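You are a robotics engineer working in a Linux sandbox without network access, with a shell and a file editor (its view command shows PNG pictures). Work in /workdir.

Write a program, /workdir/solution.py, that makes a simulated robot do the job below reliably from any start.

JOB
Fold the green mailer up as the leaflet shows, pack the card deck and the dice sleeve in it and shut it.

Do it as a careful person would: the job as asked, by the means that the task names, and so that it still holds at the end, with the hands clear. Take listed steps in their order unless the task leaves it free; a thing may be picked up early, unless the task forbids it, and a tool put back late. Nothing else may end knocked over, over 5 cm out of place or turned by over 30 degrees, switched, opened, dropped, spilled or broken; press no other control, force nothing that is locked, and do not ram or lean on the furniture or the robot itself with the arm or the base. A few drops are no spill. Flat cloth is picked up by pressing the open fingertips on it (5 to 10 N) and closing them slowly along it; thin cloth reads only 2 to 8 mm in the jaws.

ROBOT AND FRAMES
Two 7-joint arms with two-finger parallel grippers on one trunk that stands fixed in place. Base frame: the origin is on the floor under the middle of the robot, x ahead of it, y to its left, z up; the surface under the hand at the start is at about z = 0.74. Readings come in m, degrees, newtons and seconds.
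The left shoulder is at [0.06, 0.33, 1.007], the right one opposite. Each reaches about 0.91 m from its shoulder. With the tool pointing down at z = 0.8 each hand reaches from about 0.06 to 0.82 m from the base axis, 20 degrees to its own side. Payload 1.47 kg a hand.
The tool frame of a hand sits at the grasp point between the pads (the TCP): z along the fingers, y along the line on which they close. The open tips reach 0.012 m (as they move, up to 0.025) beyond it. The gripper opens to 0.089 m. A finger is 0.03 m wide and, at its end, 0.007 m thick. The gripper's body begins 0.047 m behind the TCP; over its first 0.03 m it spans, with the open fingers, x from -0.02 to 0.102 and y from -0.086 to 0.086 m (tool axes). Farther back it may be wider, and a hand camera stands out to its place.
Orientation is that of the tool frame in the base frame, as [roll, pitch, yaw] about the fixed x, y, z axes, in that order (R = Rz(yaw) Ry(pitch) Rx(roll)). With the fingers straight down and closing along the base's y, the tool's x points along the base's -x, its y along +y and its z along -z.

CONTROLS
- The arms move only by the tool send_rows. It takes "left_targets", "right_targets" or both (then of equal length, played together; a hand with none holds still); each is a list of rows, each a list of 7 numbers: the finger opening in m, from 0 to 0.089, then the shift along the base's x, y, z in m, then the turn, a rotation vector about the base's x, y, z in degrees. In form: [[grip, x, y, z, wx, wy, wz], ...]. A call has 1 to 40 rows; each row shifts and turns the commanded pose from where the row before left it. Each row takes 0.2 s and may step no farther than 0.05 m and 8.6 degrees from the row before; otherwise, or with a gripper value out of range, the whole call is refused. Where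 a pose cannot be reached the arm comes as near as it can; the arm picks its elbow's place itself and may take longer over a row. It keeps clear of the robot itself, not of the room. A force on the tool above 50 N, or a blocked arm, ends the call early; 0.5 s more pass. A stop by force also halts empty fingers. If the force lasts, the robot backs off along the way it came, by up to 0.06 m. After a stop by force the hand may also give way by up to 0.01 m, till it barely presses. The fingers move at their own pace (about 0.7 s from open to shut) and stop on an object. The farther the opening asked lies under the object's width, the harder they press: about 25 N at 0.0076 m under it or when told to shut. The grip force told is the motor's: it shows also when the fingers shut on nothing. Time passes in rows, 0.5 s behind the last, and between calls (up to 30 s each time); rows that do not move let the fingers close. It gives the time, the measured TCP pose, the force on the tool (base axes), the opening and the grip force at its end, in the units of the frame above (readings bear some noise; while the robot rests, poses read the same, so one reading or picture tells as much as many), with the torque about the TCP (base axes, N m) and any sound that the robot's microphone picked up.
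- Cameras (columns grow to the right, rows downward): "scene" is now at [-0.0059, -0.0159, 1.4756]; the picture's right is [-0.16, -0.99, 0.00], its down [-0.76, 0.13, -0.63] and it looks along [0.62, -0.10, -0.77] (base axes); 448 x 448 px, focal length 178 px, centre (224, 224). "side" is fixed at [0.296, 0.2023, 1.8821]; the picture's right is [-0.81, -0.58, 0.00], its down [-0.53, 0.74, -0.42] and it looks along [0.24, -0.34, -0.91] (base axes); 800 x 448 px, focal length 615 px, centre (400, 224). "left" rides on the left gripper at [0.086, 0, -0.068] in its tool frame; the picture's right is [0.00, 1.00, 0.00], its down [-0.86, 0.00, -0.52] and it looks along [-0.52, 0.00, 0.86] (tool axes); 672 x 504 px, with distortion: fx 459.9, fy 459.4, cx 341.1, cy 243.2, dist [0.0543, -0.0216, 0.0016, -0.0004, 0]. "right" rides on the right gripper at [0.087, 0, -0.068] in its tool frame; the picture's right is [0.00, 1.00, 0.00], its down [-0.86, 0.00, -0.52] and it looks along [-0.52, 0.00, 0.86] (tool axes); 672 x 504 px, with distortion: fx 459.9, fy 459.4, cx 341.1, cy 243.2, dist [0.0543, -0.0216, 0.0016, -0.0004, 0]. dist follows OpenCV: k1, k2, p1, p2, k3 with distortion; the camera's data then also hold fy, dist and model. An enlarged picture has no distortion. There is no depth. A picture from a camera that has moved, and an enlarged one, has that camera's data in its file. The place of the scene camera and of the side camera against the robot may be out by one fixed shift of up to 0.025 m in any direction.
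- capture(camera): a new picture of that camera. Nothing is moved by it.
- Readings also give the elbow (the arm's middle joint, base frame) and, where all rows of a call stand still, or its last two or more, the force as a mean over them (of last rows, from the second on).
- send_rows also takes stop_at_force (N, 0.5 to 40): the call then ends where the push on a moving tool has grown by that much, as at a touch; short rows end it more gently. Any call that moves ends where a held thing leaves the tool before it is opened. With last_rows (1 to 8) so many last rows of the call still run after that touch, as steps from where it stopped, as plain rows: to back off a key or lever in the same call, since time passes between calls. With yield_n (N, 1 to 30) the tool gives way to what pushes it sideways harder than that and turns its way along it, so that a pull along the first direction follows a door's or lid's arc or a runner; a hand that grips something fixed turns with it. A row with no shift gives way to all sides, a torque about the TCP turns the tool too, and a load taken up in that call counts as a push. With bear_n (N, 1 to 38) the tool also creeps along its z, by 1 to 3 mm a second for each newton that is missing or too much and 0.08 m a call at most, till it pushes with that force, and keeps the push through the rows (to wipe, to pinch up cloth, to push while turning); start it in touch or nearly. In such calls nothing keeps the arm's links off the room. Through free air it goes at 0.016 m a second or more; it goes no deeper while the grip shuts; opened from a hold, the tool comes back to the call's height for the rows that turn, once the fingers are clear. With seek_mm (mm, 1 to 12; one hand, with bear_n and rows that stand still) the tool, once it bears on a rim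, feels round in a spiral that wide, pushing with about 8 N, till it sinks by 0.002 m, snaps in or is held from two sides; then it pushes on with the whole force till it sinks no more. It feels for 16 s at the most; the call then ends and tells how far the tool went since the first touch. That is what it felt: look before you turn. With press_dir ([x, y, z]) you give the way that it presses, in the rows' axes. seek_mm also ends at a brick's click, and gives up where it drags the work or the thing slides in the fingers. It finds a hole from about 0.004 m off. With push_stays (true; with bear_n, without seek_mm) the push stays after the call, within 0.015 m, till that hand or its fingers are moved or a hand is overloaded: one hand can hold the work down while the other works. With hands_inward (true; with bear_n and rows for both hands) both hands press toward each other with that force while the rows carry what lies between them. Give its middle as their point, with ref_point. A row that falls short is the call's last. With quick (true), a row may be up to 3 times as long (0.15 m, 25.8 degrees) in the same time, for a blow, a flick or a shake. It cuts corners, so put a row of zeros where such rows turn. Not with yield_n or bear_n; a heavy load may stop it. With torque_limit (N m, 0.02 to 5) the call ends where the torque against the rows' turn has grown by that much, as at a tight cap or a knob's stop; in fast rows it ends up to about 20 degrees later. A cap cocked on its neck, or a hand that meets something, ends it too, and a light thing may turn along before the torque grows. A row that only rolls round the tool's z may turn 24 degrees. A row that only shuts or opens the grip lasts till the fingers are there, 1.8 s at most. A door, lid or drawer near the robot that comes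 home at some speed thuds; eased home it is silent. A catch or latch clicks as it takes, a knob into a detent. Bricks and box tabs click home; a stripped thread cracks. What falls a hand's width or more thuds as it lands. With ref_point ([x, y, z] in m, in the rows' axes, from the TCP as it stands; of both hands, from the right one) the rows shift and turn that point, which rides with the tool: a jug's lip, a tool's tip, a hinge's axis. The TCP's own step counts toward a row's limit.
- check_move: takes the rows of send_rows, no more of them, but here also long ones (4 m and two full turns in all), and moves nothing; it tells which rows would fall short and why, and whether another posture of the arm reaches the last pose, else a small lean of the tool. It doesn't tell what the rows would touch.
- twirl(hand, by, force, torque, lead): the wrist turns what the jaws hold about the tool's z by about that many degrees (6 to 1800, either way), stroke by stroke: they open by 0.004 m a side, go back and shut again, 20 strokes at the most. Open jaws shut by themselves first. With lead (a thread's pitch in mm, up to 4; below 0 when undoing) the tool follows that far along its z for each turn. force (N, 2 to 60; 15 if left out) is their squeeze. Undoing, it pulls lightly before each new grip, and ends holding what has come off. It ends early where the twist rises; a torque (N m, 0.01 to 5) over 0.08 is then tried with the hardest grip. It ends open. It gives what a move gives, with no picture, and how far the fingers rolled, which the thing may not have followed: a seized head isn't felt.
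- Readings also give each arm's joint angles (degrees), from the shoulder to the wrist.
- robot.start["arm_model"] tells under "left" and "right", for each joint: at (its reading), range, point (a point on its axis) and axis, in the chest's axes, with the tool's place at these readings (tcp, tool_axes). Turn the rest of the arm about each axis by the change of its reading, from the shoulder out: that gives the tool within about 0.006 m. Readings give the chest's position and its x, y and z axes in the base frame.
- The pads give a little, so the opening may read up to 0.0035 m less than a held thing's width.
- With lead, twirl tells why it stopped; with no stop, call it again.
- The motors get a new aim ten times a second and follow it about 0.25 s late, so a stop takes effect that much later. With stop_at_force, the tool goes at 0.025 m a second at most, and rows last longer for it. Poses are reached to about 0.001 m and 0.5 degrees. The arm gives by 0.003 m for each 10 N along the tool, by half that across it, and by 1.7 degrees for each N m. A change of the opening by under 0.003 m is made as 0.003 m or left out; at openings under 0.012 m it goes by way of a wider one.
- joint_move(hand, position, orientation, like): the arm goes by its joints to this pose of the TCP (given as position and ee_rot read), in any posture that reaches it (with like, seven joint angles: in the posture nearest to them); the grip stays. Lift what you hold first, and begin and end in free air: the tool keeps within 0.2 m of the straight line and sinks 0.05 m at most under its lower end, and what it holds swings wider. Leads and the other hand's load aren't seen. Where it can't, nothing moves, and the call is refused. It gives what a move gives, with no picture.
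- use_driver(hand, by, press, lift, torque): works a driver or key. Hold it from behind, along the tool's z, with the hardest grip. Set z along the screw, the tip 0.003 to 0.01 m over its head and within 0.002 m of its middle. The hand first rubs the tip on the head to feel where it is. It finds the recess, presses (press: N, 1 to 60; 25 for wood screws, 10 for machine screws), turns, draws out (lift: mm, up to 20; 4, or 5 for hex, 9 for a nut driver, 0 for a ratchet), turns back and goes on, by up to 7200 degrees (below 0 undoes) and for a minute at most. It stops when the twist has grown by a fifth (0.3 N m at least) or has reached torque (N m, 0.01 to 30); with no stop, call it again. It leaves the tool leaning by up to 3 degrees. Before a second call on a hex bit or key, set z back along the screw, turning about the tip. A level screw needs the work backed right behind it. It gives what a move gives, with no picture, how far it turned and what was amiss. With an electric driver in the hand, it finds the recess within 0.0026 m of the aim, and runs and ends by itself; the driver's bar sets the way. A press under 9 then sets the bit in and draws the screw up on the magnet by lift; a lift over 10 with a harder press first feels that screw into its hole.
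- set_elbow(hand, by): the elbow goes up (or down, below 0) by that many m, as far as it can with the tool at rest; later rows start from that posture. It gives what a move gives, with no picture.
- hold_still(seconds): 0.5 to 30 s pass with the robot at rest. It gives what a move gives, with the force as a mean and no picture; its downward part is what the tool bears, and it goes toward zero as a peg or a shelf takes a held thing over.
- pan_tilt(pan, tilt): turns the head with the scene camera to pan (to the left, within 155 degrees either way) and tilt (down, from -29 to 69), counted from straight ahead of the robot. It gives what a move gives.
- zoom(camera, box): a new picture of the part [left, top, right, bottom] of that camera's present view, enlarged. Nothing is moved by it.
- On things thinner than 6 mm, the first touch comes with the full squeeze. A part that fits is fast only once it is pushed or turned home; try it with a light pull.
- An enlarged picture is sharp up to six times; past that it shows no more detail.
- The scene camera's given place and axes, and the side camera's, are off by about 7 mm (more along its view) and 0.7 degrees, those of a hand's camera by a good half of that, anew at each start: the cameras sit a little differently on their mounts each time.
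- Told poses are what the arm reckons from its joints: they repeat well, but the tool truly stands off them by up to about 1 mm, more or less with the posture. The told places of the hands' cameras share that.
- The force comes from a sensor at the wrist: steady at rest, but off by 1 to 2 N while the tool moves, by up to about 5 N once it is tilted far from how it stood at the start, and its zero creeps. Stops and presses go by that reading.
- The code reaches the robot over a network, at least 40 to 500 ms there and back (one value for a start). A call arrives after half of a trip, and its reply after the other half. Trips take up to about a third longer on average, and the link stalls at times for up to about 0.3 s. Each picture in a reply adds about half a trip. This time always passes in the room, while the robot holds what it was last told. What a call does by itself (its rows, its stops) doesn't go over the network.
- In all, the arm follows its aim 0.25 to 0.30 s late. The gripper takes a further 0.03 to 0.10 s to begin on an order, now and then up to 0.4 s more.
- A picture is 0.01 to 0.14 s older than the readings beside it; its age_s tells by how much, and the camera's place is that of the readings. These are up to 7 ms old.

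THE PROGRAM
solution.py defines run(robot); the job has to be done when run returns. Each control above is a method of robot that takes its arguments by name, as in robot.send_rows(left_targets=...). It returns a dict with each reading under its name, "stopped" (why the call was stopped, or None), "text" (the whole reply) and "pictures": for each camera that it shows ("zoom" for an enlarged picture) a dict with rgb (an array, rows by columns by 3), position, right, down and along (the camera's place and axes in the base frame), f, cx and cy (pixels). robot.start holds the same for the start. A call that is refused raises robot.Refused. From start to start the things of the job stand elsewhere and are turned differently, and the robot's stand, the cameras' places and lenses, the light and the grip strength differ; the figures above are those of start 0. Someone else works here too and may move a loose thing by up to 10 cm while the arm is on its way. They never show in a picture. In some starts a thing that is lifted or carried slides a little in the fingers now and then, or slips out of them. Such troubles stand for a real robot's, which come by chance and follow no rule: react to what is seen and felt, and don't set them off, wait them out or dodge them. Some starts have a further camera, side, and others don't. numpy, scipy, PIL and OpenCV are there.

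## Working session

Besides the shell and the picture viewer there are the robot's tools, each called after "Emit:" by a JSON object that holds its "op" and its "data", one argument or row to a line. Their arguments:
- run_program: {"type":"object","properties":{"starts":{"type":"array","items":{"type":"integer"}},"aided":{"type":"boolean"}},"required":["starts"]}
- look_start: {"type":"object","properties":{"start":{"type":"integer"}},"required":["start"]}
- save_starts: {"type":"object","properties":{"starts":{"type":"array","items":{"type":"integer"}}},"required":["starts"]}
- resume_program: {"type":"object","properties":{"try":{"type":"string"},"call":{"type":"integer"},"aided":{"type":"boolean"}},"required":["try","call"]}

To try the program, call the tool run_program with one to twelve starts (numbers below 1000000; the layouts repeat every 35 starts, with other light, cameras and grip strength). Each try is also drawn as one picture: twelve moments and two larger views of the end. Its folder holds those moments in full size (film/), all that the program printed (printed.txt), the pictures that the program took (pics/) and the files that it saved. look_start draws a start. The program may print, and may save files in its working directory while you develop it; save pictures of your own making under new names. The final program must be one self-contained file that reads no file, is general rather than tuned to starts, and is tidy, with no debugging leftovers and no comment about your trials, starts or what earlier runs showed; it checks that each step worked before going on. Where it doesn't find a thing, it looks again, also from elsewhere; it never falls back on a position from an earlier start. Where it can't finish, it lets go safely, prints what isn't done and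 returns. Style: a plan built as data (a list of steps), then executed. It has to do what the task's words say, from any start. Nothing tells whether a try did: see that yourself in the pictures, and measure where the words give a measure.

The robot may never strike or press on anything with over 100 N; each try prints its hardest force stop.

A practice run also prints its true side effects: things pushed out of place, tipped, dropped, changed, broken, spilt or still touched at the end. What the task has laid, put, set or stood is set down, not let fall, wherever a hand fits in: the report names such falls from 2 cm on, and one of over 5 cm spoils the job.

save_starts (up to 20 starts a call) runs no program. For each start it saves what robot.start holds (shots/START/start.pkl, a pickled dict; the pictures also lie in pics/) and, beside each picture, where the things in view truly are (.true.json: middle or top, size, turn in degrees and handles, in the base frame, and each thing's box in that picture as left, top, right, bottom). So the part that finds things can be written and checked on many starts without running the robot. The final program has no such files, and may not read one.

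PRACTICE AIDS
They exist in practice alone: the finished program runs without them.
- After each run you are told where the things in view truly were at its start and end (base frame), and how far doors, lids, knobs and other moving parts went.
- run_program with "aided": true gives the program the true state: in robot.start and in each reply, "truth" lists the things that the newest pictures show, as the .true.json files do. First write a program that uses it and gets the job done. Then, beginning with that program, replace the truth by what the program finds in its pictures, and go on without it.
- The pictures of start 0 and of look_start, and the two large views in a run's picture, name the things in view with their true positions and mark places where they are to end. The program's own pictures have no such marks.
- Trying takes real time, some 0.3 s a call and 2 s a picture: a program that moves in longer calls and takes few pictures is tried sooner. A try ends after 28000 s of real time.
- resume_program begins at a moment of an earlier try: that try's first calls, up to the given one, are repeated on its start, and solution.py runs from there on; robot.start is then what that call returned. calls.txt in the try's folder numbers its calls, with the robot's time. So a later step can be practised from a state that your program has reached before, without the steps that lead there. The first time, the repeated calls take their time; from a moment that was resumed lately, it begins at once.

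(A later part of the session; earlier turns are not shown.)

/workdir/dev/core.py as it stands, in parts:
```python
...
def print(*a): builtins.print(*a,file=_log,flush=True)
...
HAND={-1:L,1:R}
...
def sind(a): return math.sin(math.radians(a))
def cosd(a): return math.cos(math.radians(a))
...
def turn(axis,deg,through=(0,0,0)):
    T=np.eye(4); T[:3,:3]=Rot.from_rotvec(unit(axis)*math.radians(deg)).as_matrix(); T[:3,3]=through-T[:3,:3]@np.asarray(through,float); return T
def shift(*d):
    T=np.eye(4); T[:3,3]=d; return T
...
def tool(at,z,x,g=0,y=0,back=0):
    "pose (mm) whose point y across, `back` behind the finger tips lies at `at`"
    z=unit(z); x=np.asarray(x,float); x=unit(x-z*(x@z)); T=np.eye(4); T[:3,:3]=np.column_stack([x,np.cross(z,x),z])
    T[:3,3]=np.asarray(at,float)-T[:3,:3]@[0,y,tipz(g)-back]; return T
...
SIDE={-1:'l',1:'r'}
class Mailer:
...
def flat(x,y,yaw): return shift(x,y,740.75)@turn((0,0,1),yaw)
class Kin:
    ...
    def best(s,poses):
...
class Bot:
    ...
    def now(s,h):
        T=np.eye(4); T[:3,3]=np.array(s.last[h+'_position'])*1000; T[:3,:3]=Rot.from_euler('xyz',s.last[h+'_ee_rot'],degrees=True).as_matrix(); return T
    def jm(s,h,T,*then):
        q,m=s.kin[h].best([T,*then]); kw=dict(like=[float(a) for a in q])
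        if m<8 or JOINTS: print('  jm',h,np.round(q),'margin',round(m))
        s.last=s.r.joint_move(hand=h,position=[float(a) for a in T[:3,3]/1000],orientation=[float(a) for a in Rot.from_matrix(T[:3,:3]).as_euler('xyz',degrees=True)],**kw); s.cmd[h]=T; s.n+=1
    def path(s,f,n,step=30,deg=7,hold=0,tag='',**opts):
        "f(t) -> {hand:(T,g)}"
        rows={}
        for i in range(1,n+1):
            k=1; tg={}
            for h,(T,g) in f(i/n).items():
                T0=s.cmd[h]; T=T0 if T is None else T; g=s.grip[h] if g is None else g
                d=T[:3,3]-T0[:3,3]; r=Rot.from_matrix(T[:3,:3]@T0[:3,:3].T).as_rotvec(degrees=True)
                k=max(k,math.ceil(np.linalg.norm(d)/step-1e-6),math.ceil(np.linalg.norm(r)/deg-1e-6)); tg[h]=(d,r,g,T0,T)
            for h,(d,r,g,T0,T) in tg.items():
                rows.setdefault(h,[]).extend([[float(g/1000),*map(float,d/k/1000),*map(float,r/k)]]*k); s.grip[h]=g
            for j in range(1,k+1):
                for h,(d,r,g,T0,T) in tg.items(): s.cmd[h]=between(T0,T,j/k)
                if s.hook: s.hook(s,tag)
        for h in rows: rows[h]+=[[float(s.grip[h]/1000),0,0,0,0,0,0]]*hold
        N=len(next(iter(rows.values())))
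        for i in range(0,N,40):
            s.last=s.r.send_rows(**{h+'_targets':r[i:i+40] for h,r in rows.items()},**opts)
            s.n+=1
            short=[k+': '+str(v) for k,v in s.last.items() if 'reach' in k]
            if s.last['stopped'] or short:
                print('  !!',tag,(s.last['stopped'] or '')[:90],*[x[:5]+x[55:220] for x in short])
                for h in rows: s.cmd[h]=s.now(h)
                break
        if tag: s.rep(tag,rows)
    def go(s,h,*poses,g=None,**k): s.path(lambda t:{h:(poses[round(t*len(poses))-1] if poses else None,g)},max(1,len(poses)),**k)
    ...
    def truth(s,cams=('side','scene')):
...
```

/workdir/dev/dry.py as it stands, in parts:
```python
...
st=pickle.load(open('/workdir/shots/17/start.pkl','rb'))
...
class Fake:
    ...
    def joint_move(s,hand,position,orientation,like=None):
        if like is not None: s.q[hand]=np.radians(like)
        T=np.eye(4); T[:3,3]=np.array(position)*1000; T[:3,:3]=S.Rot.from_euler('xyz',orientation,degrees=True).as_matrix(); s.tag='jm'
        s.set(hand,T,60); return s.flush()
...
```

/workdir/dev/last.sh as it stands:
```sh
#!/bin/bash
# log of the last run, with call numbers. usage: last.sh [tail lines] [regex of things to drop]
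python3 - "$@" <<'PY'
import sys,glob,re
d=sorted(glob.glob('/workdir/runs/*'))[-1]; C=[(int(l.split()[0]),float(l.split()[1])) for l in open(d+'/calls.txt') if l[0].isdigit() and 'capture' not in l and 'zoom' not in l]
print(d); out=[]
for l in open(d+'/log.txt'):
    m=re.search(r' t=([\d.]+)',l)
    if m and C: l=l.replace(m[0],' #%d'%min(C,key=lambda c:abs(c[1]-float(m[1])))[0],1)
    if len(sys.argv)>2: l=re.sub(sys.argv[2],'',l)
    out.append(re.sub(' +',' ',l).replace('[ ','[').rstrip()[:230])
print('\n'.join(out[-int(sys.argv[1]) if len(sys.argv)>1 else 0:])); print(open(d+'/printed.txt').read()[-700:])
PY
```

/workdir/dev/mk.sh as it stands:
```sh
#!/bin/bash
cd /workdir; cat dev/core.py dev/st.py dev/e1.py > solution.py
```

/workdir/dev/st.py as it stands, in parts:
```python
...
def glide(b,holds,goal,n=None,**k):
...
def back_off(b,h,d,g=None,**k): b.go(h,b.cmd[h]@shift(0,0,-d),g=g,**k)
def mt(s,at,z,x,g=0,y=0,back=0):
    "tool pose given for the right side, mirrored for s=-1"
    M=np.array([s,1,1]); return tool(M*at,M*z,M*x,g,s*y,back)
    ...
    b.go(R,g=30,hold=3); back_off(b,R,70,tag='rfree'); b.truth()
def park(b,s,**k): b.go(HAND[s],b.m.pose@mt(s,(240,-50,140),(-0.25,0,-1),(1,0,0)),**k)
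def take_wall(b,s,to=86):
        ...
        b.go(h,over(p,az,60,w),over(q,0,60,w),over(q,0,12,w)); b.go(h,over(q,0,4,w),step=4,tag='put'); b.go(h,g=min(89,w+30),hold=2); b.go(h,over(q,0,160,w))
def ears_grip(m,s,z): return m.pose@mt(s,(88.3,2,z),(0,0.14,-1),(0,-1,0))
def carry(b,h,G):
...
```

```bash
cd /workdir
python3 - <<'E'
s=open('/workdir/dev/st.py').read()
i=s.index('def ears_grip')
s=s[:i]+'''def side_grip(m,s,z,v=2): return m.pose@mt(s,(88.3,v,z),(0,0.14,-1),(0,-1,0))
def carry(b,h,G):
    P=b.m.pose; up=shift(0,0,6)
    glide(b,{h:'base'},{'pose':up@P},n=1); glide(b,{h:'base'},{'pose':up@G},n=10); glide(b,{h:'base'},{'pose':G},n=2,tag='carry')
def take_side(b,s):
    m=b.m; h=HAND[s]
    b.go(h,side_grip(m,s,100),g=32); b.go(h,side_grip(m,s,35),step=15,hold=1); b.go(h,g=0,hold=2,tag='side')
def s_side(b,s):
    m=b.m; h=HAND[s]; o=HAND[-s]; n=SIDE[s]
    carry(b,o,flat(510,-70*s,-90+22*s)); P=m.pose
    A=lambda u,z,lam,g=0,y=0: (P@mt(s,(u,0,z),(-sind(lam),0.14,-cosd(lam)),(0,-1,0),g,y=g/2+y),g)
    def run(*W,**k): b.path(lambda t:{h:W[round(t*len(W))-1]},len(W),**k)
    b.jm(h,*[A(*w)[0] for w in((245,130,45),(240,8,45),(100,73,36),(78,64,10),(50,60,0),(88,18,0))])
    tilt=lambda a: P@turn((0,1,0),-a*s,(-91*s,0,0))
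    glide(b,{o:'base'},{'pose':lambda t:tilt(8*t)},n=3,tag='roll')
    run(A(240,10,45),A(205,10,45),step=15,tag='scoop')
    run(A(198,27,45),step=8); m.a['outer'+n]=20
    glide(b,{o:'base'},{'pose':lambda t:tilt(8*(1-t))},n=3,tag='unroll'); m.a['outer'+n]=90
    run(A(180,50,45),A(155,66,42),A(125,74,38),A(100,73,36),step=8,tag='up')
    m.a['top'+n]=80; run(*[A(90.5-14*sind(f),62.5+14*cosd(f),lam,y=7) for f,lam in((20,32),(45,26),(65,18),(80,10))],step=3,tag='r80')
    run(A(78,64,10,y=-7),A(77,56,10,y=-7),step=3,hold=2,tag='press')
    run(A(73,66,8,y=-7),A(52,67,0),step=4,tag='slide'); run(A(52,67,0,47),hold=3,tag='spread')
    for u,z,lam,g in((48,55,4,48),(52,42,4,42),(61,31,2,32),(70,25,0,22)):
        m.a['inner'+n]=max(0,math.degrees(math.atan2(u-48,62-z))*2-10)
        run(A(u,z,lam,g),step=5,tag=f'a{u}')
    m.a['inner'+n]=100
    run(A(75,26,0,17),A(79,31,0,13),A(82,35,0,8),step=2,tag='lift'); run(A(88,37,0,0),hold=3,tag='sq0')
    for z in(22,12,4,-2): run(A(88,z,0,0),step=2,hold=1,tag='dn')
    b.go(h,b.now(h)); b.go(h,g=20,hold=3,tag='open'); run(A(78,90,0,20)); run(A(87,90,0),hold=1); run(A(87,68,0)); run(A(87,55,0),step=2,hold=2,tag='seat'); run(A(87,110,0)); b.truth()
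    m.a['top'+n]=m.a['inner'+n]=90
'''
open('/workdir/dev/st.py','w').write(s)
E
cat > dev/e1.py <<'E'
def init(b,pose,**a):
    b.m=Mailer(pose); b.m.a.update(a)
    if not b.hook: b.truth()
def run(robot):
    b=Bot(robot); init(b,flat(510,-69,-67),front=91,back=91,fearl=90,bearl=85,fearr=90,bearr=90,outerr=90,topr=90,innerr=90); m=b.m
    if b.hook: b.jm(R,side_grip(m,1,120)); b.jm(L,side_grip(m,-1,120))
    park(b,-1); take_side(b,1); s_side(b,-1)
E
dev/mk.sh;  python3 dev/dry.py 330 | cut -c1-170
```

```text
3  hands:out-/ouu+=17 l:J7lim=-47 | pads
8  r:J7lim=-41 | pads r:bearr r:fearr r:innerr r:outerr r:topr
9 carry r:J7lim=-41 | pads r:bearr r:fearr r:innerr r:outerr r:topr
11 roll r:J7lim=-39 | pads r:bearr r:fearr r:innerr r:outerr r:topr
12 scoop l:bak/innerl=3 | pads r:bearr r:fearr r:innerr r:outerr r:topr
14 unroll r:J7lim=-41 l:bak/innerl=1 | pads l:innerl r:bearr r:fearr r:innerr r:outerr r:topr
17 press l:bak/topl=1 | pads l:innerl l:outerl l:topl r:bearr r:fearr r:innerr r:outerr r:topr
18 slide l:bak/topl=3 | pads l:innerl r:bearr r:fearr r:innerr r:outerr r:topr
26 dn l:ink/outerl=2 l:ink/topl=2 l:ink/innerl=3 l:knu/outerl=3 l:knu/topl=3 l:knu/innerl=3 | pads l:bearl l:fearl l:innerl l:outerl l:topl r:bearr r:fearr r:innerr r:out
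27 dn l:knu/outerl=0 l:ink/outerl=2 l:knu/topl=0 l:ink/topl=2 l:knu/innerl=1 l:ink/innerl=3 l:knu/fearl=3 | pads l:bearl l:fearl l:innerl l:outerl l:topl r:bearr r:fearr 
28 dn l:knu/fearl=2 l:knu/outerl=0 l:ink/outerl=2 l:ink/topl=4 l:knu/topl=3 l:knu/innerl=1 l:ink/innerl=3 l:ink/bearl=1 l:pad-/table=2 l:knu/bearl=4 | pads l:base l:bearl
29 dn l:pad-/table=-4 l:knu/fearl=2 l:knu/bearl=0 l:ink/bearl=0 l:knu/outerl=0 l:ink/outerl=2 l:knu/innerl=1 l:ink/innerl=3 l:bod/outerl=3 l:bod/topl=2 l:bod/innerl=3 | p
30  l:pad-/table=-4 l:knu/fearl=2 l:knu/bearl=0 l:ink/bearl=0 l:knu/outerl=0 l:ink/outerl=2 l:bod/outerl=3 l:bod/topl=2 l:knu/innerl=1 l:ink/innerl=3 l:bod/innerl=3 | pad
31 open l:pad-/table=-4 l:bod/outerl=3 l:bod/topl=2 l:bod/innerl=3 | pads l:base r:bearr r:fearr r:innerr r:outerr r:topr
```

```bash
cd /workdir; python3 - <<'E'
s=open('/workdir/dev/st.py').read()
s=s.replace("""def take_side(b,s):
    m=b.m; h=HAND[s]
    b.go(h,side_grip(m,s,100),g=32);""","""def take_side(b,s,*then):
    m=b.m; h=HAND[s]
    b.jm(h,side_grip(m,s,130),side_grip(m,s,35),*[side_grip(Mailer(G),s,35) for G in then]); b.go(h,side_grip(m,s,100),g=32);""")
open('/workdir/dev/st.py','w').write(s)
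E
sed -i 's/park(b,-1); take_side(b,1);/b.jm(L,m.pose@mt(-1,(240,-50,140),(-0.25,0,-1),(1,0,0))); take_side(b,1,flat(510,70,-112));/; 1i JOINTS=True' dev/e1.py
dev/mk.sh;  python3 dev/dry.py 330 | cut -c1-170 | head -12
```

```text
  jm right [ 78.  18. -60. 122.  24.  43. 161.] margin 14
  jm left [  40.   13.    0.  116.  -10.   48. -111.] margin 53
  jm left [-18. -32.  45. 152.  43.  49. 109.] margin 29
  jm right [ -37.   16.   60.  121.  -20.   44. -169.] margin 6
  jm left [ 18.  42. -45.  88.  62.  98. 121.] margin 21
13 scoop l:bak/innerl=3 | pads r:bearr r:fearr r:innerr r:outerr r:topr
15 unroll l:bak/innerl=1 | pads l:innerl r:bearr r:fearr r:innerr r:outerr r:topr
18 press l:bak/topl=1 | pads l:innerl l:outerl l:topl r:bearr r:fearr r:innerr r:outerr r:topr
19 slide l:bak/topl=3 | pads l:innerl r:bearr r:fearr r:innerr r:outerr r:topr
27 dn l:ink/outerl=2 l:ink/topl=2 l:ink/innerl=3 l:knu/outerl=3 l:knu/topl=3 l:knu/innerl=3 | pads l:bearl l:fearl l:innerl l:outerl l:topl r:bearr r:fearr r:innerr r:out
28 dn l:knu/outerl=0 l:ink/outerl=2 l:knu/topl=0 l:ink/topl=2 l:knu/innerl=1 l:ink/innerl=3 l:knu/fearl=3 | pads l:bearl l:fearl l:innerl l:outerl l:topl r:bearr r:fearr 
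29 dn l:knu/fearl=2 l:knu/outerl=0 l:ink/outerl=2 l:ink/topl=4 l:knu/topl=3 l:knu/innerl=1 l:ink/innerl=3 l:ink/bearl=1 l:pad-/table=2 l:knu/bearl=4 | pads l:base l:bearl
```

Emit:
{"op": "resume_program", "data": {
  "try": "030_start17",
  "call": 184,
  "aided": true
}}

```text
start 17: the program ran to its end; ended at 431 s after 37 calls; force stops 0; side effects: mo box left dust is still touched; picture: runs/031_start17/film.png
truly, at the start (base frame, m): green mailer middle [0.474, -0.071, 0.741], turned -90.0 degrees; card deck middle [0.562, 0.214, 0.749], turned 42.0 degrees; green mailer inside top [0.478, -0.071, 0.742], turned -90.0 degrees; dice sleeve middle [0.578, -0.377, 0.751], turned 0.0 degrees; green mailer left inner wall middle [0.475, 0.117, 0.741], turned to 0.0 degrees (shut 90.0, open 0.0); green mailer left wall top middle [0.475, 0.084, 0.741], turned to 0.0 degrees (shut 90.0, open 0.0); green mailer left outer wall middle [0.475, 0.051, 0.741], turned to -0.0 degrees (shut 90.0, open 0.0); green mailer left front ear middle [0.392, 0.041, 0.741], turned to -0.0 degrees (shut 90.0, open 0.0); green mailer left back ear middle [0.557, 0.041, 0.741], turned to 0.0 degrees (shut 90.0, open 0.0); green mailer right front ear middle [0.391, -0.182, 0.741], turned to -0.0 degrees (shut 90.0, open 0.0); green mailer right wall top middle [0.473, -0.226, 0.741], turned to 0.0 degrees (shut 90.0, open 0.0); green mailer right outer wall middle [0.473, -0.193, 0.741], turned to -0.0 degrees (shut 90.0, open 0.0); green mailer right inner wall middle [0.473, -0.259, 0.741], turned to 0.0 degrees (shut 90.0, open 0.0); green mailer front wall middle [0.39, -0.071, 0.741], turned to 0.0 degrees (shut 90.0, open 0.0); green mailer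 right back ear middle [0.556, -0.183, 0.741], turned to 0.0 degrees (shut 90.0, open 0.0); green mailer left lid wing middle [0.643, 0.034, 0.741], turned to 0.0 degrees (shut 90.0, open 0.0)
truly, at the end (base frame, m): green mailer middle [0.315, -0.083, 0.741], turned -88.0 degrees; card deck middle [0.52, 0.4, 0.749], turned 90.0 degrees; green mailer inside top [0.319, -0.083, 0.742], turned -88.0 degrees; dice sleeve middle [0.52, -0.401, 0.751], turned 0.0 degrees; green mailer back wall middle [0.368, -0.081, 0.772], turned to 91.2 degrees (shut 90.0, open 0.0); green mailer left lid wing middle [0.361, 0.024, 0.857], turned to 1.2 degrees (shut 90.0, open 0.0); green mailer left back ear middle [0.341, 0.009, 0.77], turned to 84.6 degrees (shut 90.0, open 0.0); green mailer lid middle [0.365, -0.081, 0.856], turned to 1.1 degrees (shut 90.0, open 0.0); green mailer left outer wall middle [0.311, 0.039, 0.741], turned to 0.4 degrees (shut 90.0, open 0.0); green mailer tuck flap middle [0.361, -0.081, 0.936], turned to -0.3 degrees (shut 90.0, open 0.0); green mailer left wall top middle [0.31, 0.072, 0.741], turned to 0.3 degrees (shut 90.0, open 0.0); green mailer left front ear middle [0.283, 0.005, 0.77], turned to 89.7 degrees (shut 90.0, open 0.0); green mailer left inner wall middle [0.309, 0.105, 0.742], turned to 0.2 degrees (shut 90.0, open 0.0); green mailer right lid wing middle [0.368, -0.187, 0.857], turned to 1.4 degrees (shut 90.0, open 0.0); green mailer right inner wall middle [0.318, -0.169, 0.772], turned to 89.1 degrees (shut 90.0, open 0.0); green mailer right wall top middle [0.318, -0.172, 0.803], turned to 90.5 degrees (shut 90.0, open 0.0)
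truly, parts that move: green mailer left inner wall turns from 90 (shut) to 0 (open) degrees: 0 at the start, 0 to 0.2 on the way, 0.2 at the end; green mailer left wall top turns from 90 (shut) to 0 (open) degrees: 0 at the start, 0 to 0.3 on the way, 0.3 at the end; green mailer left outer wall turns from 90 (shut) to 0 (open) degrees: -0 at the start, -0 to 0.7 on the way, 0.4 at the end; green mailer left front ear turns from 90 (shut) to 0 (open) degrees: -0 at the start, -0 to 90 on the way, 89.7 at the end; green mailer left back ear turns from 90 (shut) to 0 (open) degrees: 0 at the start, 0 to 90.4 on the way, 84.6 at the end; green mailer right front ear turns from 90 (shut) to 0 (open) degrees: -0 at the start, -0 to 89.5 on the way, 89.5 at the end; green mailer right wall top turns from 90 (shut) to 0 (open) degrees: 0 at the start, 0 to 91.2 on the way, 90.5 at the end; green mailer right outer wall turns from 90 (shut) to 0 (open) degrees: -0 at the start, -0 to 89.9 on the way, 89.6 at the end
```

```bash
cd /workdir; dev/last.sh 40 '(fear.|bear.|topr|innerr|outerr)=\d+'
```

```text
/workdir/runs/031_start17
 truth [510. -69.] -67.0 front=91 back=91 lid=-1 wingl=1 wingr=-1
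 jm left [-18. -32. 45. 152. 43. 49. 109.] margin 29
 jm right [-37. 16. 60. 121. -20. 44. -169.] margin 6
side #190 |r e=[0 0 0] F=[0.4 -0.1 -0.1] g=0.0 [-25,27,46,124,-35,33,-158] box=356,-84,741 y-77 t0 back=91
carry #193 |r e=[0 0 0] F=[0.2 0.4 0. ] g=0.0 [5,27,36,118,-35,41,-93] box=315,-83,741 y-88 t0 back=91
 jm left [18. 42. -45. 88. 62. 98. 121.] margin 21
roll #195 |r e=[0 0 1] F=[0.3 0.3 0. ] g=0.0 [0,23,37,126,-35,28,-94] box=315,-83,740 y-88 t5 back=91
scoop #196 |l e=[0 -1 0] F=[-0.9 -0.3 -0.7] g=0.0 [20,50,-39,96,69,86,113] box=315,-83,740 y-88 t4 back=91
unroll #198 |r e=[0 0 0] F=[-0. 0.3 -0.1] g=0.0 [5,27,36,118,-36,41,-93] box=315,-83,741 y-88 t0 back=91
up #199 |l e=[0 0 0] F=[-1.1 -0. -0.4] g=0.0 [43,30,-44,114,63,70,124] box=315,-83,741 y-88 t0 back=91
r80 #200 |l e=[0 0 1] F=[0.1 0. -0.1] g=0.0 [68,25,-54,122,46,44,143] box=315,-83,741 y-88 t0 back=91
press #201 |l e=[0 0 1] F=[-0.2 -0.1 -0. ] g=0.0 [69,26,-52,122,48,43,143] box=315,-83,741 y-88 t0 back=91
slide #202 |l e=[-1 1 1] F=[-0.1 -0.2 0.5] g=0.0 [81,27,-59,124,37,39,156] box=315,-83,741 y-88 t0 back=91
spread #203 |l e=[0 0 1] F=[-0.2 -0.3 0.5] g=46.7 [78,27,-58,124,37,39,153] box=315,-83,741 y-88 t0 back=91
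a48 #204 |l e=[0 1 1] F=[0.1 -0.4 0.4] g=46.7 [73,27,-54,124,43,39,148] box=315,-83,741 y-88 t0 back=91
a52 #205 |l e=[0 0 1] F=[-0.4 -0.3 0.2] g=41.4 [71,28,-52,124,45,38,147] box=315,-83,741 y-88 t0 back=91
a61 #206 |l e=[0 1 1] F=[0.1 -0.2 0.2] g=31.5 [71,30,-51,124,45,36,147] box=315,-83,741 y-88 t0 back=91
a70 #207 |l e=[0 0 1] F=[0.2 -0.5 0.5] g=21.7 [72,32,-52,124,44,35,148] box=315,-83,741 y-88 t0 back=91
lift #208 |l e=[0 1 1] F=[0.2 -0.1 0.3] g=7.6 [73,30,-53,124,43,36,149] box=315,-83,741 y-88 t0 back=91
sq0 #209 |l e=[0 1 1] F=[0.1 -0.4 0.3] g=0.0 [73,30,-54,124,42,36,149] box=315,-83,741 y-88 t0 back=91
dn #210 |l e=[0 1 0] F=[0.1 -0.4 0.5] g=0.0 [71,32,-51,124,45,35,147] box=315,-83,741 y-88 t0 back=91
dn #211 |l e=[0 0 1] F=[0.2 -0.3 0.3] g=0.0 [70,33,-49,124,46,34,146] box=315,-83,741 y-88 t0 back=91
dn #212 |l e=[0 1 0] F=[0.2 -0.3 0.6] g=0.0 [68,34,-48,123,48,33,145] box=315,-83,741 y-88 t0 back=91
dn #213 |l e=[-1 1 4] F=[0.7 -3.3 7.2] g=0.0 [68,34,-48,123,48,33,145] box=315,-83,741 y-88 t0 back=91
open #215 |l e=[0 1 1] F=[1.3 -0.1 2.3] g=19.8 [68,34,-48,123,48,33,145] box=315,-83,741 y-88 t0 back=91
seat #219 |l e=[0 1 0] F=[0.4 -0.3 0.4] g=0.0 [75,29,-57,124,40,38,151] box=315,-83,741 y-88 t0 back=91
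 truth [315. -83.] -88.0 front=91 back=91 lid=1 wingl=1 wingr=1
```

```bash
cd /workdir
python3 - <<'E'
s=open('/workdir/dev/core.py').read()
i=s.index("    def jm("); j=s.index("    def path(")
s=s[:i]+'''    def jm(s,h,goal,*then,high=1050):
        raised=lambda T: shift(0,0,max(0,high-T[2,3]))@T
        if s.cmd[h][2,3]<high-20: s.go(h,raised(s.cmd[h]),step=45)
        T=raised(goal); q,m=s.kin[h].best([T,goal,*then]); kw=dict(like=[float(a) for a in q])
        if m<8 or JOINTS: print('  jm',h,np.round(q),'margin',round(m))
        s.last=s.r.joint_move(hand=h,position=[float(a) for a in T[:3,3]/1000],orientation=[float(a) for a in Rot.from_matrix(T[:3,:3]).as_euler('xyz',degrees=True)],**kw); s.cmd[h]=T; s.n+=1
        s.go(h,goal,step=45)
'''+s[j:]
open('/workdir/dev/core.py','w').write(s)
E
dev/mk.sh;  python3 dev/dry.py 330 | cut -c1-170 | head -12
```

```text
  jm right [ 20.   1.   0. 105.   0.  67. 177.] margin -2
1 jm r:J7lim=-2 | pads
2  r:J7lim=-2 | pads
  jm left [  41.    5.    0.   98.   -7.   73. -114.] margin 53
5  hands:knu-/out+=18 hands:out-/out+=6 | pads
6  hands:knu-/out+=18 | pads
  jm left [-13. -38.  30. 134.  31.  73. 118.] margin 29
9  r:J7lim=-2 | pads
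  jm right [ 80.   1. -60. 105.   2.  67. 176.] margin -43
10 jm r:J7lim=-1 | pads
11  r:J7lim=-0 | pads
16  r:J7lim=-44 | pads r:bearr r:fearr r:innerr r:outerr r:topr
```

```bash
cd /workdir; cat > dev/e1.py <<'E'
JOINTS=True
def init(b,pose,**a):
    b.m=Mailer(pose); b.m.a.update(a)
    if not b.hook: b.truth()
def run(robot):
    b=Bot(robot); init(b,flat(510,-69,-67),front=91,back=91,fearl=90,bearl=85,fearr=90,bearr=90,outerr=90,topr=90,innerr=90); m=b.m
    if b.hook: b.jm(L,side_grip(m,-1,15)); b.grip[L]=0;  b.jm(R,side_grip(m,1,120))
    park(b,1); carry(b,L,flat(510,0,-90)); b.go(L,g=25,hold=2); back_off(b,L,80); park(b,-1); b.truth()
    take_side(b,1,flat(510,70,-112)); s_side(b,-1)
E
dev/mk.sh;  python3 dev/dry.py 330 | cut -c1-170 | head -22
```

```text
  jm left [  41.    5.    0.   98.   -7.   73. -114.] margin 38
  jm right [ 20.   1.   0. 105.   0.  67. 177.] margin -2
4 jm r:J7lim=-2 | pads
5  r:J7lim=-2 | pads l:bearl l:fearl
12  l:J7lim=-100 | pads
  jm right [  30.    0.    0.  105.   -4.   68. -149.] margin 26
22  l:J7lim=-98 | pads r:bearr r:fearr r:innerr r:outerr r:topr
  jm left [ 14.  33. -45.  74.  58. 111. 136.] margin 18
26 scoop l:bak/innerl=3 | pads r:bearr r:fearr r:innerr r:outerr r:topr
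28 unroll l:bak/innerl=1 | pads l:innerl r:bearr r:fearr r:innerr r:outerr r:topr
31 press l:bak/topl=1 | pads l:innerl l:outerl l:topl r:bearr r:fearr r:innerr r:outerr r:topr
32 slide l:bak/topl=3 | pads l:innerl r:bearr r:fearr r:innerr r:outerr r:topr
40 dn l:ink/outerl=2 l:ink/topl=2 l:ink/innerl=3 l:knu/outerl=3 l:knu/topl=3 l:knu/innerl=3 | pads l:bearl l:fearl l:innerl l:outerl l:topl r:bearr r:fearr r:innerr r:out
41 dn l:knu/outerl=0 l:ink/outerl=2 l:knu/topl=0 l:ink/topl=2 l:knu/innerl=1 l:ink/innerl=3 l:knu/fearl=3 | pads l:bearl l:fearl l:innerl l:outerl l:topl r:bearr r:fearr 
42 dn l:knu/fearl=2 l:knu/outerl=0 l:ink/outerl=2 l:ink/topl=4 l:knu/topl=3 l:knu/innerl=1 l:ink/innerl=3 l:ink/bearl=1 l:pad-/table=2 l:knu/bearl=4 | pads l:base l:bearl
43 dn l:pad-/table=-4 l:knu/fearl=2 l:knu/bearl=0 l:ink/bearl=0 l:knu/outerl=0 l:ink/outerl=2 l:knu/innerl=1 l:ink/innerl=3 l:bod/outerl=3 l:bod/topl=2 l:bod/innerl=3 | p
44  l:pad-/table=-4 l:knu/fearl=2 l:knu/bearl=0 l:ink/bearl=0 l:knu/outerl=0 l:ink/outerl=2 l:bod/outerl=3 l:bod/topl=2 l:knu/innerl=1 l:ink/innerl=3 l:bod/innerl=3 | pad
45 open l:pad-/table=-4 l:bod/outerl=3 l:bod/topl=2 l:bod/innerl=3 | pads l:base r:bearr r:fearr r:innerr r:outerr r:topr
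```

```bash
cd /workdir; python3 - <<'E'
s=open('/workdir/dev/st.py').read()
s=s.replace("def park(b,s,**k): b.go(HAND[s],b.m.pose@mt(s,(240,-50,140),(-0.25,0,-1),(1,0,0)),**k)","def park(b,s): b.jm(HAND[s],tool((450,-330*s,1030),dn,(1,-s,0)))")
open('/workdir/dev/st.py','w').write(s)
E
dev/mk.sh;  python3 dev/dry.py 330 | cut -c1-170 | head -12
```

```text
  jm left [  41.    5.    0.   98.   -7.   73. -114.] margin 38
  jm right [ 20.   1.   0. 105.   0.  67. 177.] margin -2
4 jm r:J7lim=-2 | pads
5  r:J7lim=-2 | pads l:bearl l:fearl
6  r:J7lim=-2 | pads l:bearl l:fearl
  jm right [ -0. -17.   0. 120.   0.  77.  45.] margin 61
  jm left [  0. -17.   0. 120.  -0.  77.  45.] margin 61
  jm right [  30.    0.    0.  105.   -4.   68. -149.] margin 26
  jm left [ 14.  33. -45.  74.  58. 111. 136.] margin 18
28 scoop l:bak/innerl=3 | pads r:bearr r:fearr r:innerr r:outerr r:topr
30 unroll l:bak/innerl=1 | pads l:innerl r:bearr r:fearr r:innerr r:outerr r:topr
33 press l:bak/topl=1 | pads l:innerl l:outerl l:topl r:bearr r:fearr r:innerr r:outerr r:topr
```

Emit:
{"op": "resume_program", "data": {
  "try": "030_start17",
  "call": 181,
  "aided": true
}}

```text
start 17: the program ran to its end; ended at 440 s after 50 calls; force stops 0; side effects: mo box right side is still touched; mo box right inner is still touched; picture: runs/032_start17/film.png
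truly, at the start (base frame, m): green mailer middle [0.474, -0.071, 0.741], turned -90.0 degrees; card deck middle [0.562, 0.214, 0.749], turned 42.0 degrees; green mailer inside top [0.478, -0.071, 0.742], turned -90.0 degrees; dice sleeve middle [0.578, -0.377, 0.751], turned 0.0 degrees; green mailer left inner wall middle [0.475, 0.117, 0.741], turned to 0.0 degrees (shut 90.0, open 0.0); green mailer left wall top middle [0.475, 0.084, 0.741], turned to 0.0 degrees (shut 90.0, open 0.0); green mailer left outer wall middle [0.475, 0.051, 0.741], turned to -0.0 degrees (shut 90.0, open 0.0); green mailer left front ear middle [0.392, 0.041, 0.741], turned to -0.0 degrees (shut 90.0, open 0.0); green mailer left back ear middle [0.557, 0.041, 0.741], turned to 0.0 degrees (shut 90.0, open 0.0); green mailer right front ear middle [0.391, -0.182, 0.741], turned to -0.0 degrees (shut 90.0, open 0.0); green mailer right wall top middle [0.473, -0.226, 0.741], turned to 0.0 degrees (shut 90.0, open 0.0); green mailer right outer wall middle [0.473, -0.193, 0.741], turned to -0.0 degrees (shut 90.0, open 0.0); green mailer right inner wall middle [0.473, -0.259, 0.741], turned to 0.0 degrees (shut 90.0, open 0.0); green mailer front wall middle [0.39, -0.071, 0.741], turned to 0.0 degrees (shut 90.0, open 0.0); green mailer right back ear middle [0.556, -0.183, 0.741], turned to 0.0 degrees (shut 90.0, open 0.0); green mailer left lid wing middle [0.643, 0.034, 0.741], turned to 0.0 degrees (shut 90.0, open 0.0)
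truly, at the end (base frame, m): green mailer middle [0.511, 0.07, 0.741], turned -112.0 degrees; card deck middle [0.52, 0.4, 0.749], turned 90.0 degrees; green mailer inside top [0.515, 0.069, 0.742], turned -112.0 degrees; dice sleeve middle [0.52, -0.401, 0.751], turned 0.0 degrees; green mailer right wall top middle [0.478, -0.012, 0.803], turned to 90.8 degrees (shut 90.0, open 0.0); green mailer right inner wall middle [0.479, -0.01, 0.773], turned to 89.6 degrees (shut 90.0, open 0.0); green mailer right outer wall middle [0.477, -0.014, 0.773], turned to 89.7 degrees (shut 90.0, open 0.0); green mailer right front ear middle [0.451, -0.001, 0.771], turned to 89.5 degrees (shut 90.0, open 0.0); green mailer left lid wing middle [0.601, 0.149, 0.856], turned to 1.2 degrees (shut 90.0, open 0.0); green mailer left wall top middle [0.545, 0.153, 0.803], turned to 96.6 degrees (shut 90.0, open 0.0); green mailer left outer wall middle [0.545, 0.155, 0.772], turned to 89.6 degrees (shut 90.0, open 0.0); green mailer left inner wall middle [0.544, 0.151, 0.772], turned to 83.8 degrees (shut 90.0, open 0.0); green mailer lid middle [0.562, 0.05, 0.856], turned to -1.2 degrees (shut 90.0, open 0.0); green mailer front wall middle [0.462, 0.09, 0.772], turned to 90.9 degrees (shut 90.0, open 0.0); green mailer left front ear middle [0.517, 0.164, 0.77], turned to 89.5 degrees (shut 90.0, open 0.0); green mailer back wall middle [0.561, 0.05, 0.772], turned to 90.3 degrees (shut 90.0, open 0.0)
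truly, parts that move: green mailer left inner wall turns from 90 (shut) to 0 (open) degrees: 0 at the start, 0 to 105.9 on the way, 83.8 at the end; green mailer left wall top turns from 90 (shut) to 0 (open) degrees: 0 at the start, 0 to 102.9 on the way, 96.6 at the end; green mailer left outer wall turns from 90 (shut) to 0 (open) degrees: -0 at the start, -0 to 90.4 on the way, 89.6 at the end; green mailer left front ear turns from 90 (shut) to 0 (open) degrees: -0 at the start, -0 to 90.6 on the way, 89.5 at the end; green mailer left back ear turns from 90 (shut) to 0 (open) degrees: 0 at the start, 0 to 90.6 on the way, 89.5 at the end; green mailer right front ear turns from 90 (shut) to 0 (open) degrees: -0 at the start, -0 to 90 on the way, 89.5 at the end; green mailer right wall top turns from 90 (shut) to 0 (open) degrees: 0 at the start, 0 to 91.2 on the way, 90.8 at the end; green mailer right outer wall turns from 90 (shut) to 0 (open) degrees: -0 at the start, -0 to 90.4 on the way, 89.7 at the end
```

```bash
cd /workdir; dev/last.sh 40 '(fear.|bear.|topr|innerr|outerr)=\d+|\[-?\d+,\S+\]'
```

```text
/workdir/runs/032_start17
 truth [512. -69.] -67.0 front=91 back=91 lid=-1 wingl=1 wingr=-1
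 jm right [-0. -17. 0. 120. 0. 77. 45.] margin 61
carry #188 |l e=[0 -1 0] F=[-1.4 -4. 12.3] g=1.9 box=507,0,741 y-91 t0 front=91 back=91
 jm left [0. -17. 0. 120. -0. 77. 45.] margin 61
 truth [506. 0.] -91.0 front=91 back=91 lid=-1 wingl=1 wingr=-1
 jm right [30. -1. 0. 106. -4. 68. -147.] margin 28
side #199 |r e=[0 0 0] F=[0.3 0. -0.1] g=6.8 box=507,1,741 y-91 t0 front=91 back=91
carry #202 |r e=[0 0 0] F=[0.2 0.4 0.6] g=6.5 box=511,71,741 y-112 t0 front=91 back=91
 jm left [14. 33. -45. 74. 58. 111. 136.] margin 18
roll #205 |r e=[0 0 0] F=[0.1 0.4 -0.2] g=6.5 box=510,70,754 y-112 t8 front=91 back=91
scoop #206 |l e=[-1 0 0] F=[-1. -0.4 -0.7] g=0.0 box=510,70,754 y-112 t8 front=91 back=91
unroll #208 |r e=[1 0 0] F=[0.9 0.5 0. ] g=6.5 box=511,70,742 y-112 t1 innerl=8 topl=8 outerl=16 front=91 back=91
up #209 |l e=[-1 0 1] F=[-1.5 -0.3 -0.5] g=0.0 box=510,70,741 y-112 t0 innerl=3 topl=3 outerl=87 front=91
r80 #210 |l e=[-1 1 4] F=[-2.9 -1. 5.1] g=0.0 box=510,68,741 y-112 t0 topl=71 innerl=6 outerl=90 front=91
press #211 |l e=[0 1 2] F=[-0.3 -0.3 3.6] g=0.0 box=510,70,741 y-112 t0 topl=103 innerl=11 outerl=90
slide #212 |l e=[0 0 1] F=[0.1 -0.1 0.8] g=0.0 box=510,70,741 y-112 t0 innerl=5 topl=84 outerl=89
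spread #213 |l e=[0 0 1] F=[-0.1 -0.3 0.7] g=46.7 box=511,70,741 y-112 t0 innerl=6 topl=86 outerl=87
a48 #214 |l e=[0 1 1] F=[0. 0. 0.9] g=46.7 box=511,70,741 y-112 t0 topl=97 innerl=7 outerl=90 front=91
a52 #215 |l e=[1 0 1] F=[0.7 0.2 1.1] g=42.2 box=510,70,741 y-112 t0 topl=100 innerl=21 outerl=89 front=91
a61 #216 |l e=[0 0 1] F=[0.4 0.1 1.7] g=31.9 box=511,70,741 y-112 t0 topl=100 innerl=41 outerl=89 front=91
a70 #217 |l e=[0 0 1] F=[0.4 -0.4 1.6] g=22.4 box=511,70,741 y-112 t0 topl=100 innerl=56 outerl=89 front=91
lift #218 |l e=[-1 0 0] F=[-1.8 -0.2 -2. ] g=11.8 box=511,71,746 y-112 t2 topl=80 innerl=93 outerl=89 front=91
sq0 #219 |l e=[-1 1 -1] F=[-2.3 -0.3 -4. ] g=6.8 box=512,71,747 y-112 t2 topl=74 innerl=106 outerl=90 front=91
dn #220 |l e=[0 2 4] F=[-1.6 -2.2 7.9] g=6.5 box=511,69,741 y-112 t0 topl=76 innerl=105 outerl=90 front=91
dn #221 |l e=[-1 2 13] F=[-0.4 -10. 25.6] g=6.5 box=512,69,741 y-112 t0 topl=89 innerl=91 outerl=90 front=91 heard: click, click
dn #222 |l e=[-1 5 16] F=[-0.5 -8.3 29.2] g=6.8 box=513,69,742 y-113 t0 innerl=90 outerl=90 topl=90 front=91
dn #223 |l e=[-1 6 17] F=[-0.5 -6.7 29.1] g=6.5 box=513,69,742 y-113 t0 innerl=88 outerl=90 topl=92 front=91
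open #225 |l e=[0 0 0] F=[0.1 -0.8 0.6] g=19.8 box=511,70,741 y-112 t0 innerl=88 outerl=90 topl=92 back=90
seat #229 |l e=[0 2 10] F=[1.5 -6.9 20.2] g=0.0 box=512,70,741 y-112 t0 topl=96 innerl=84 outerl=90
 truth [511. 70.] -112.0 front=91 back=90 lid=-1 outerl=90 topl=97 innerl=84 wingl=1 wingr=-1
```

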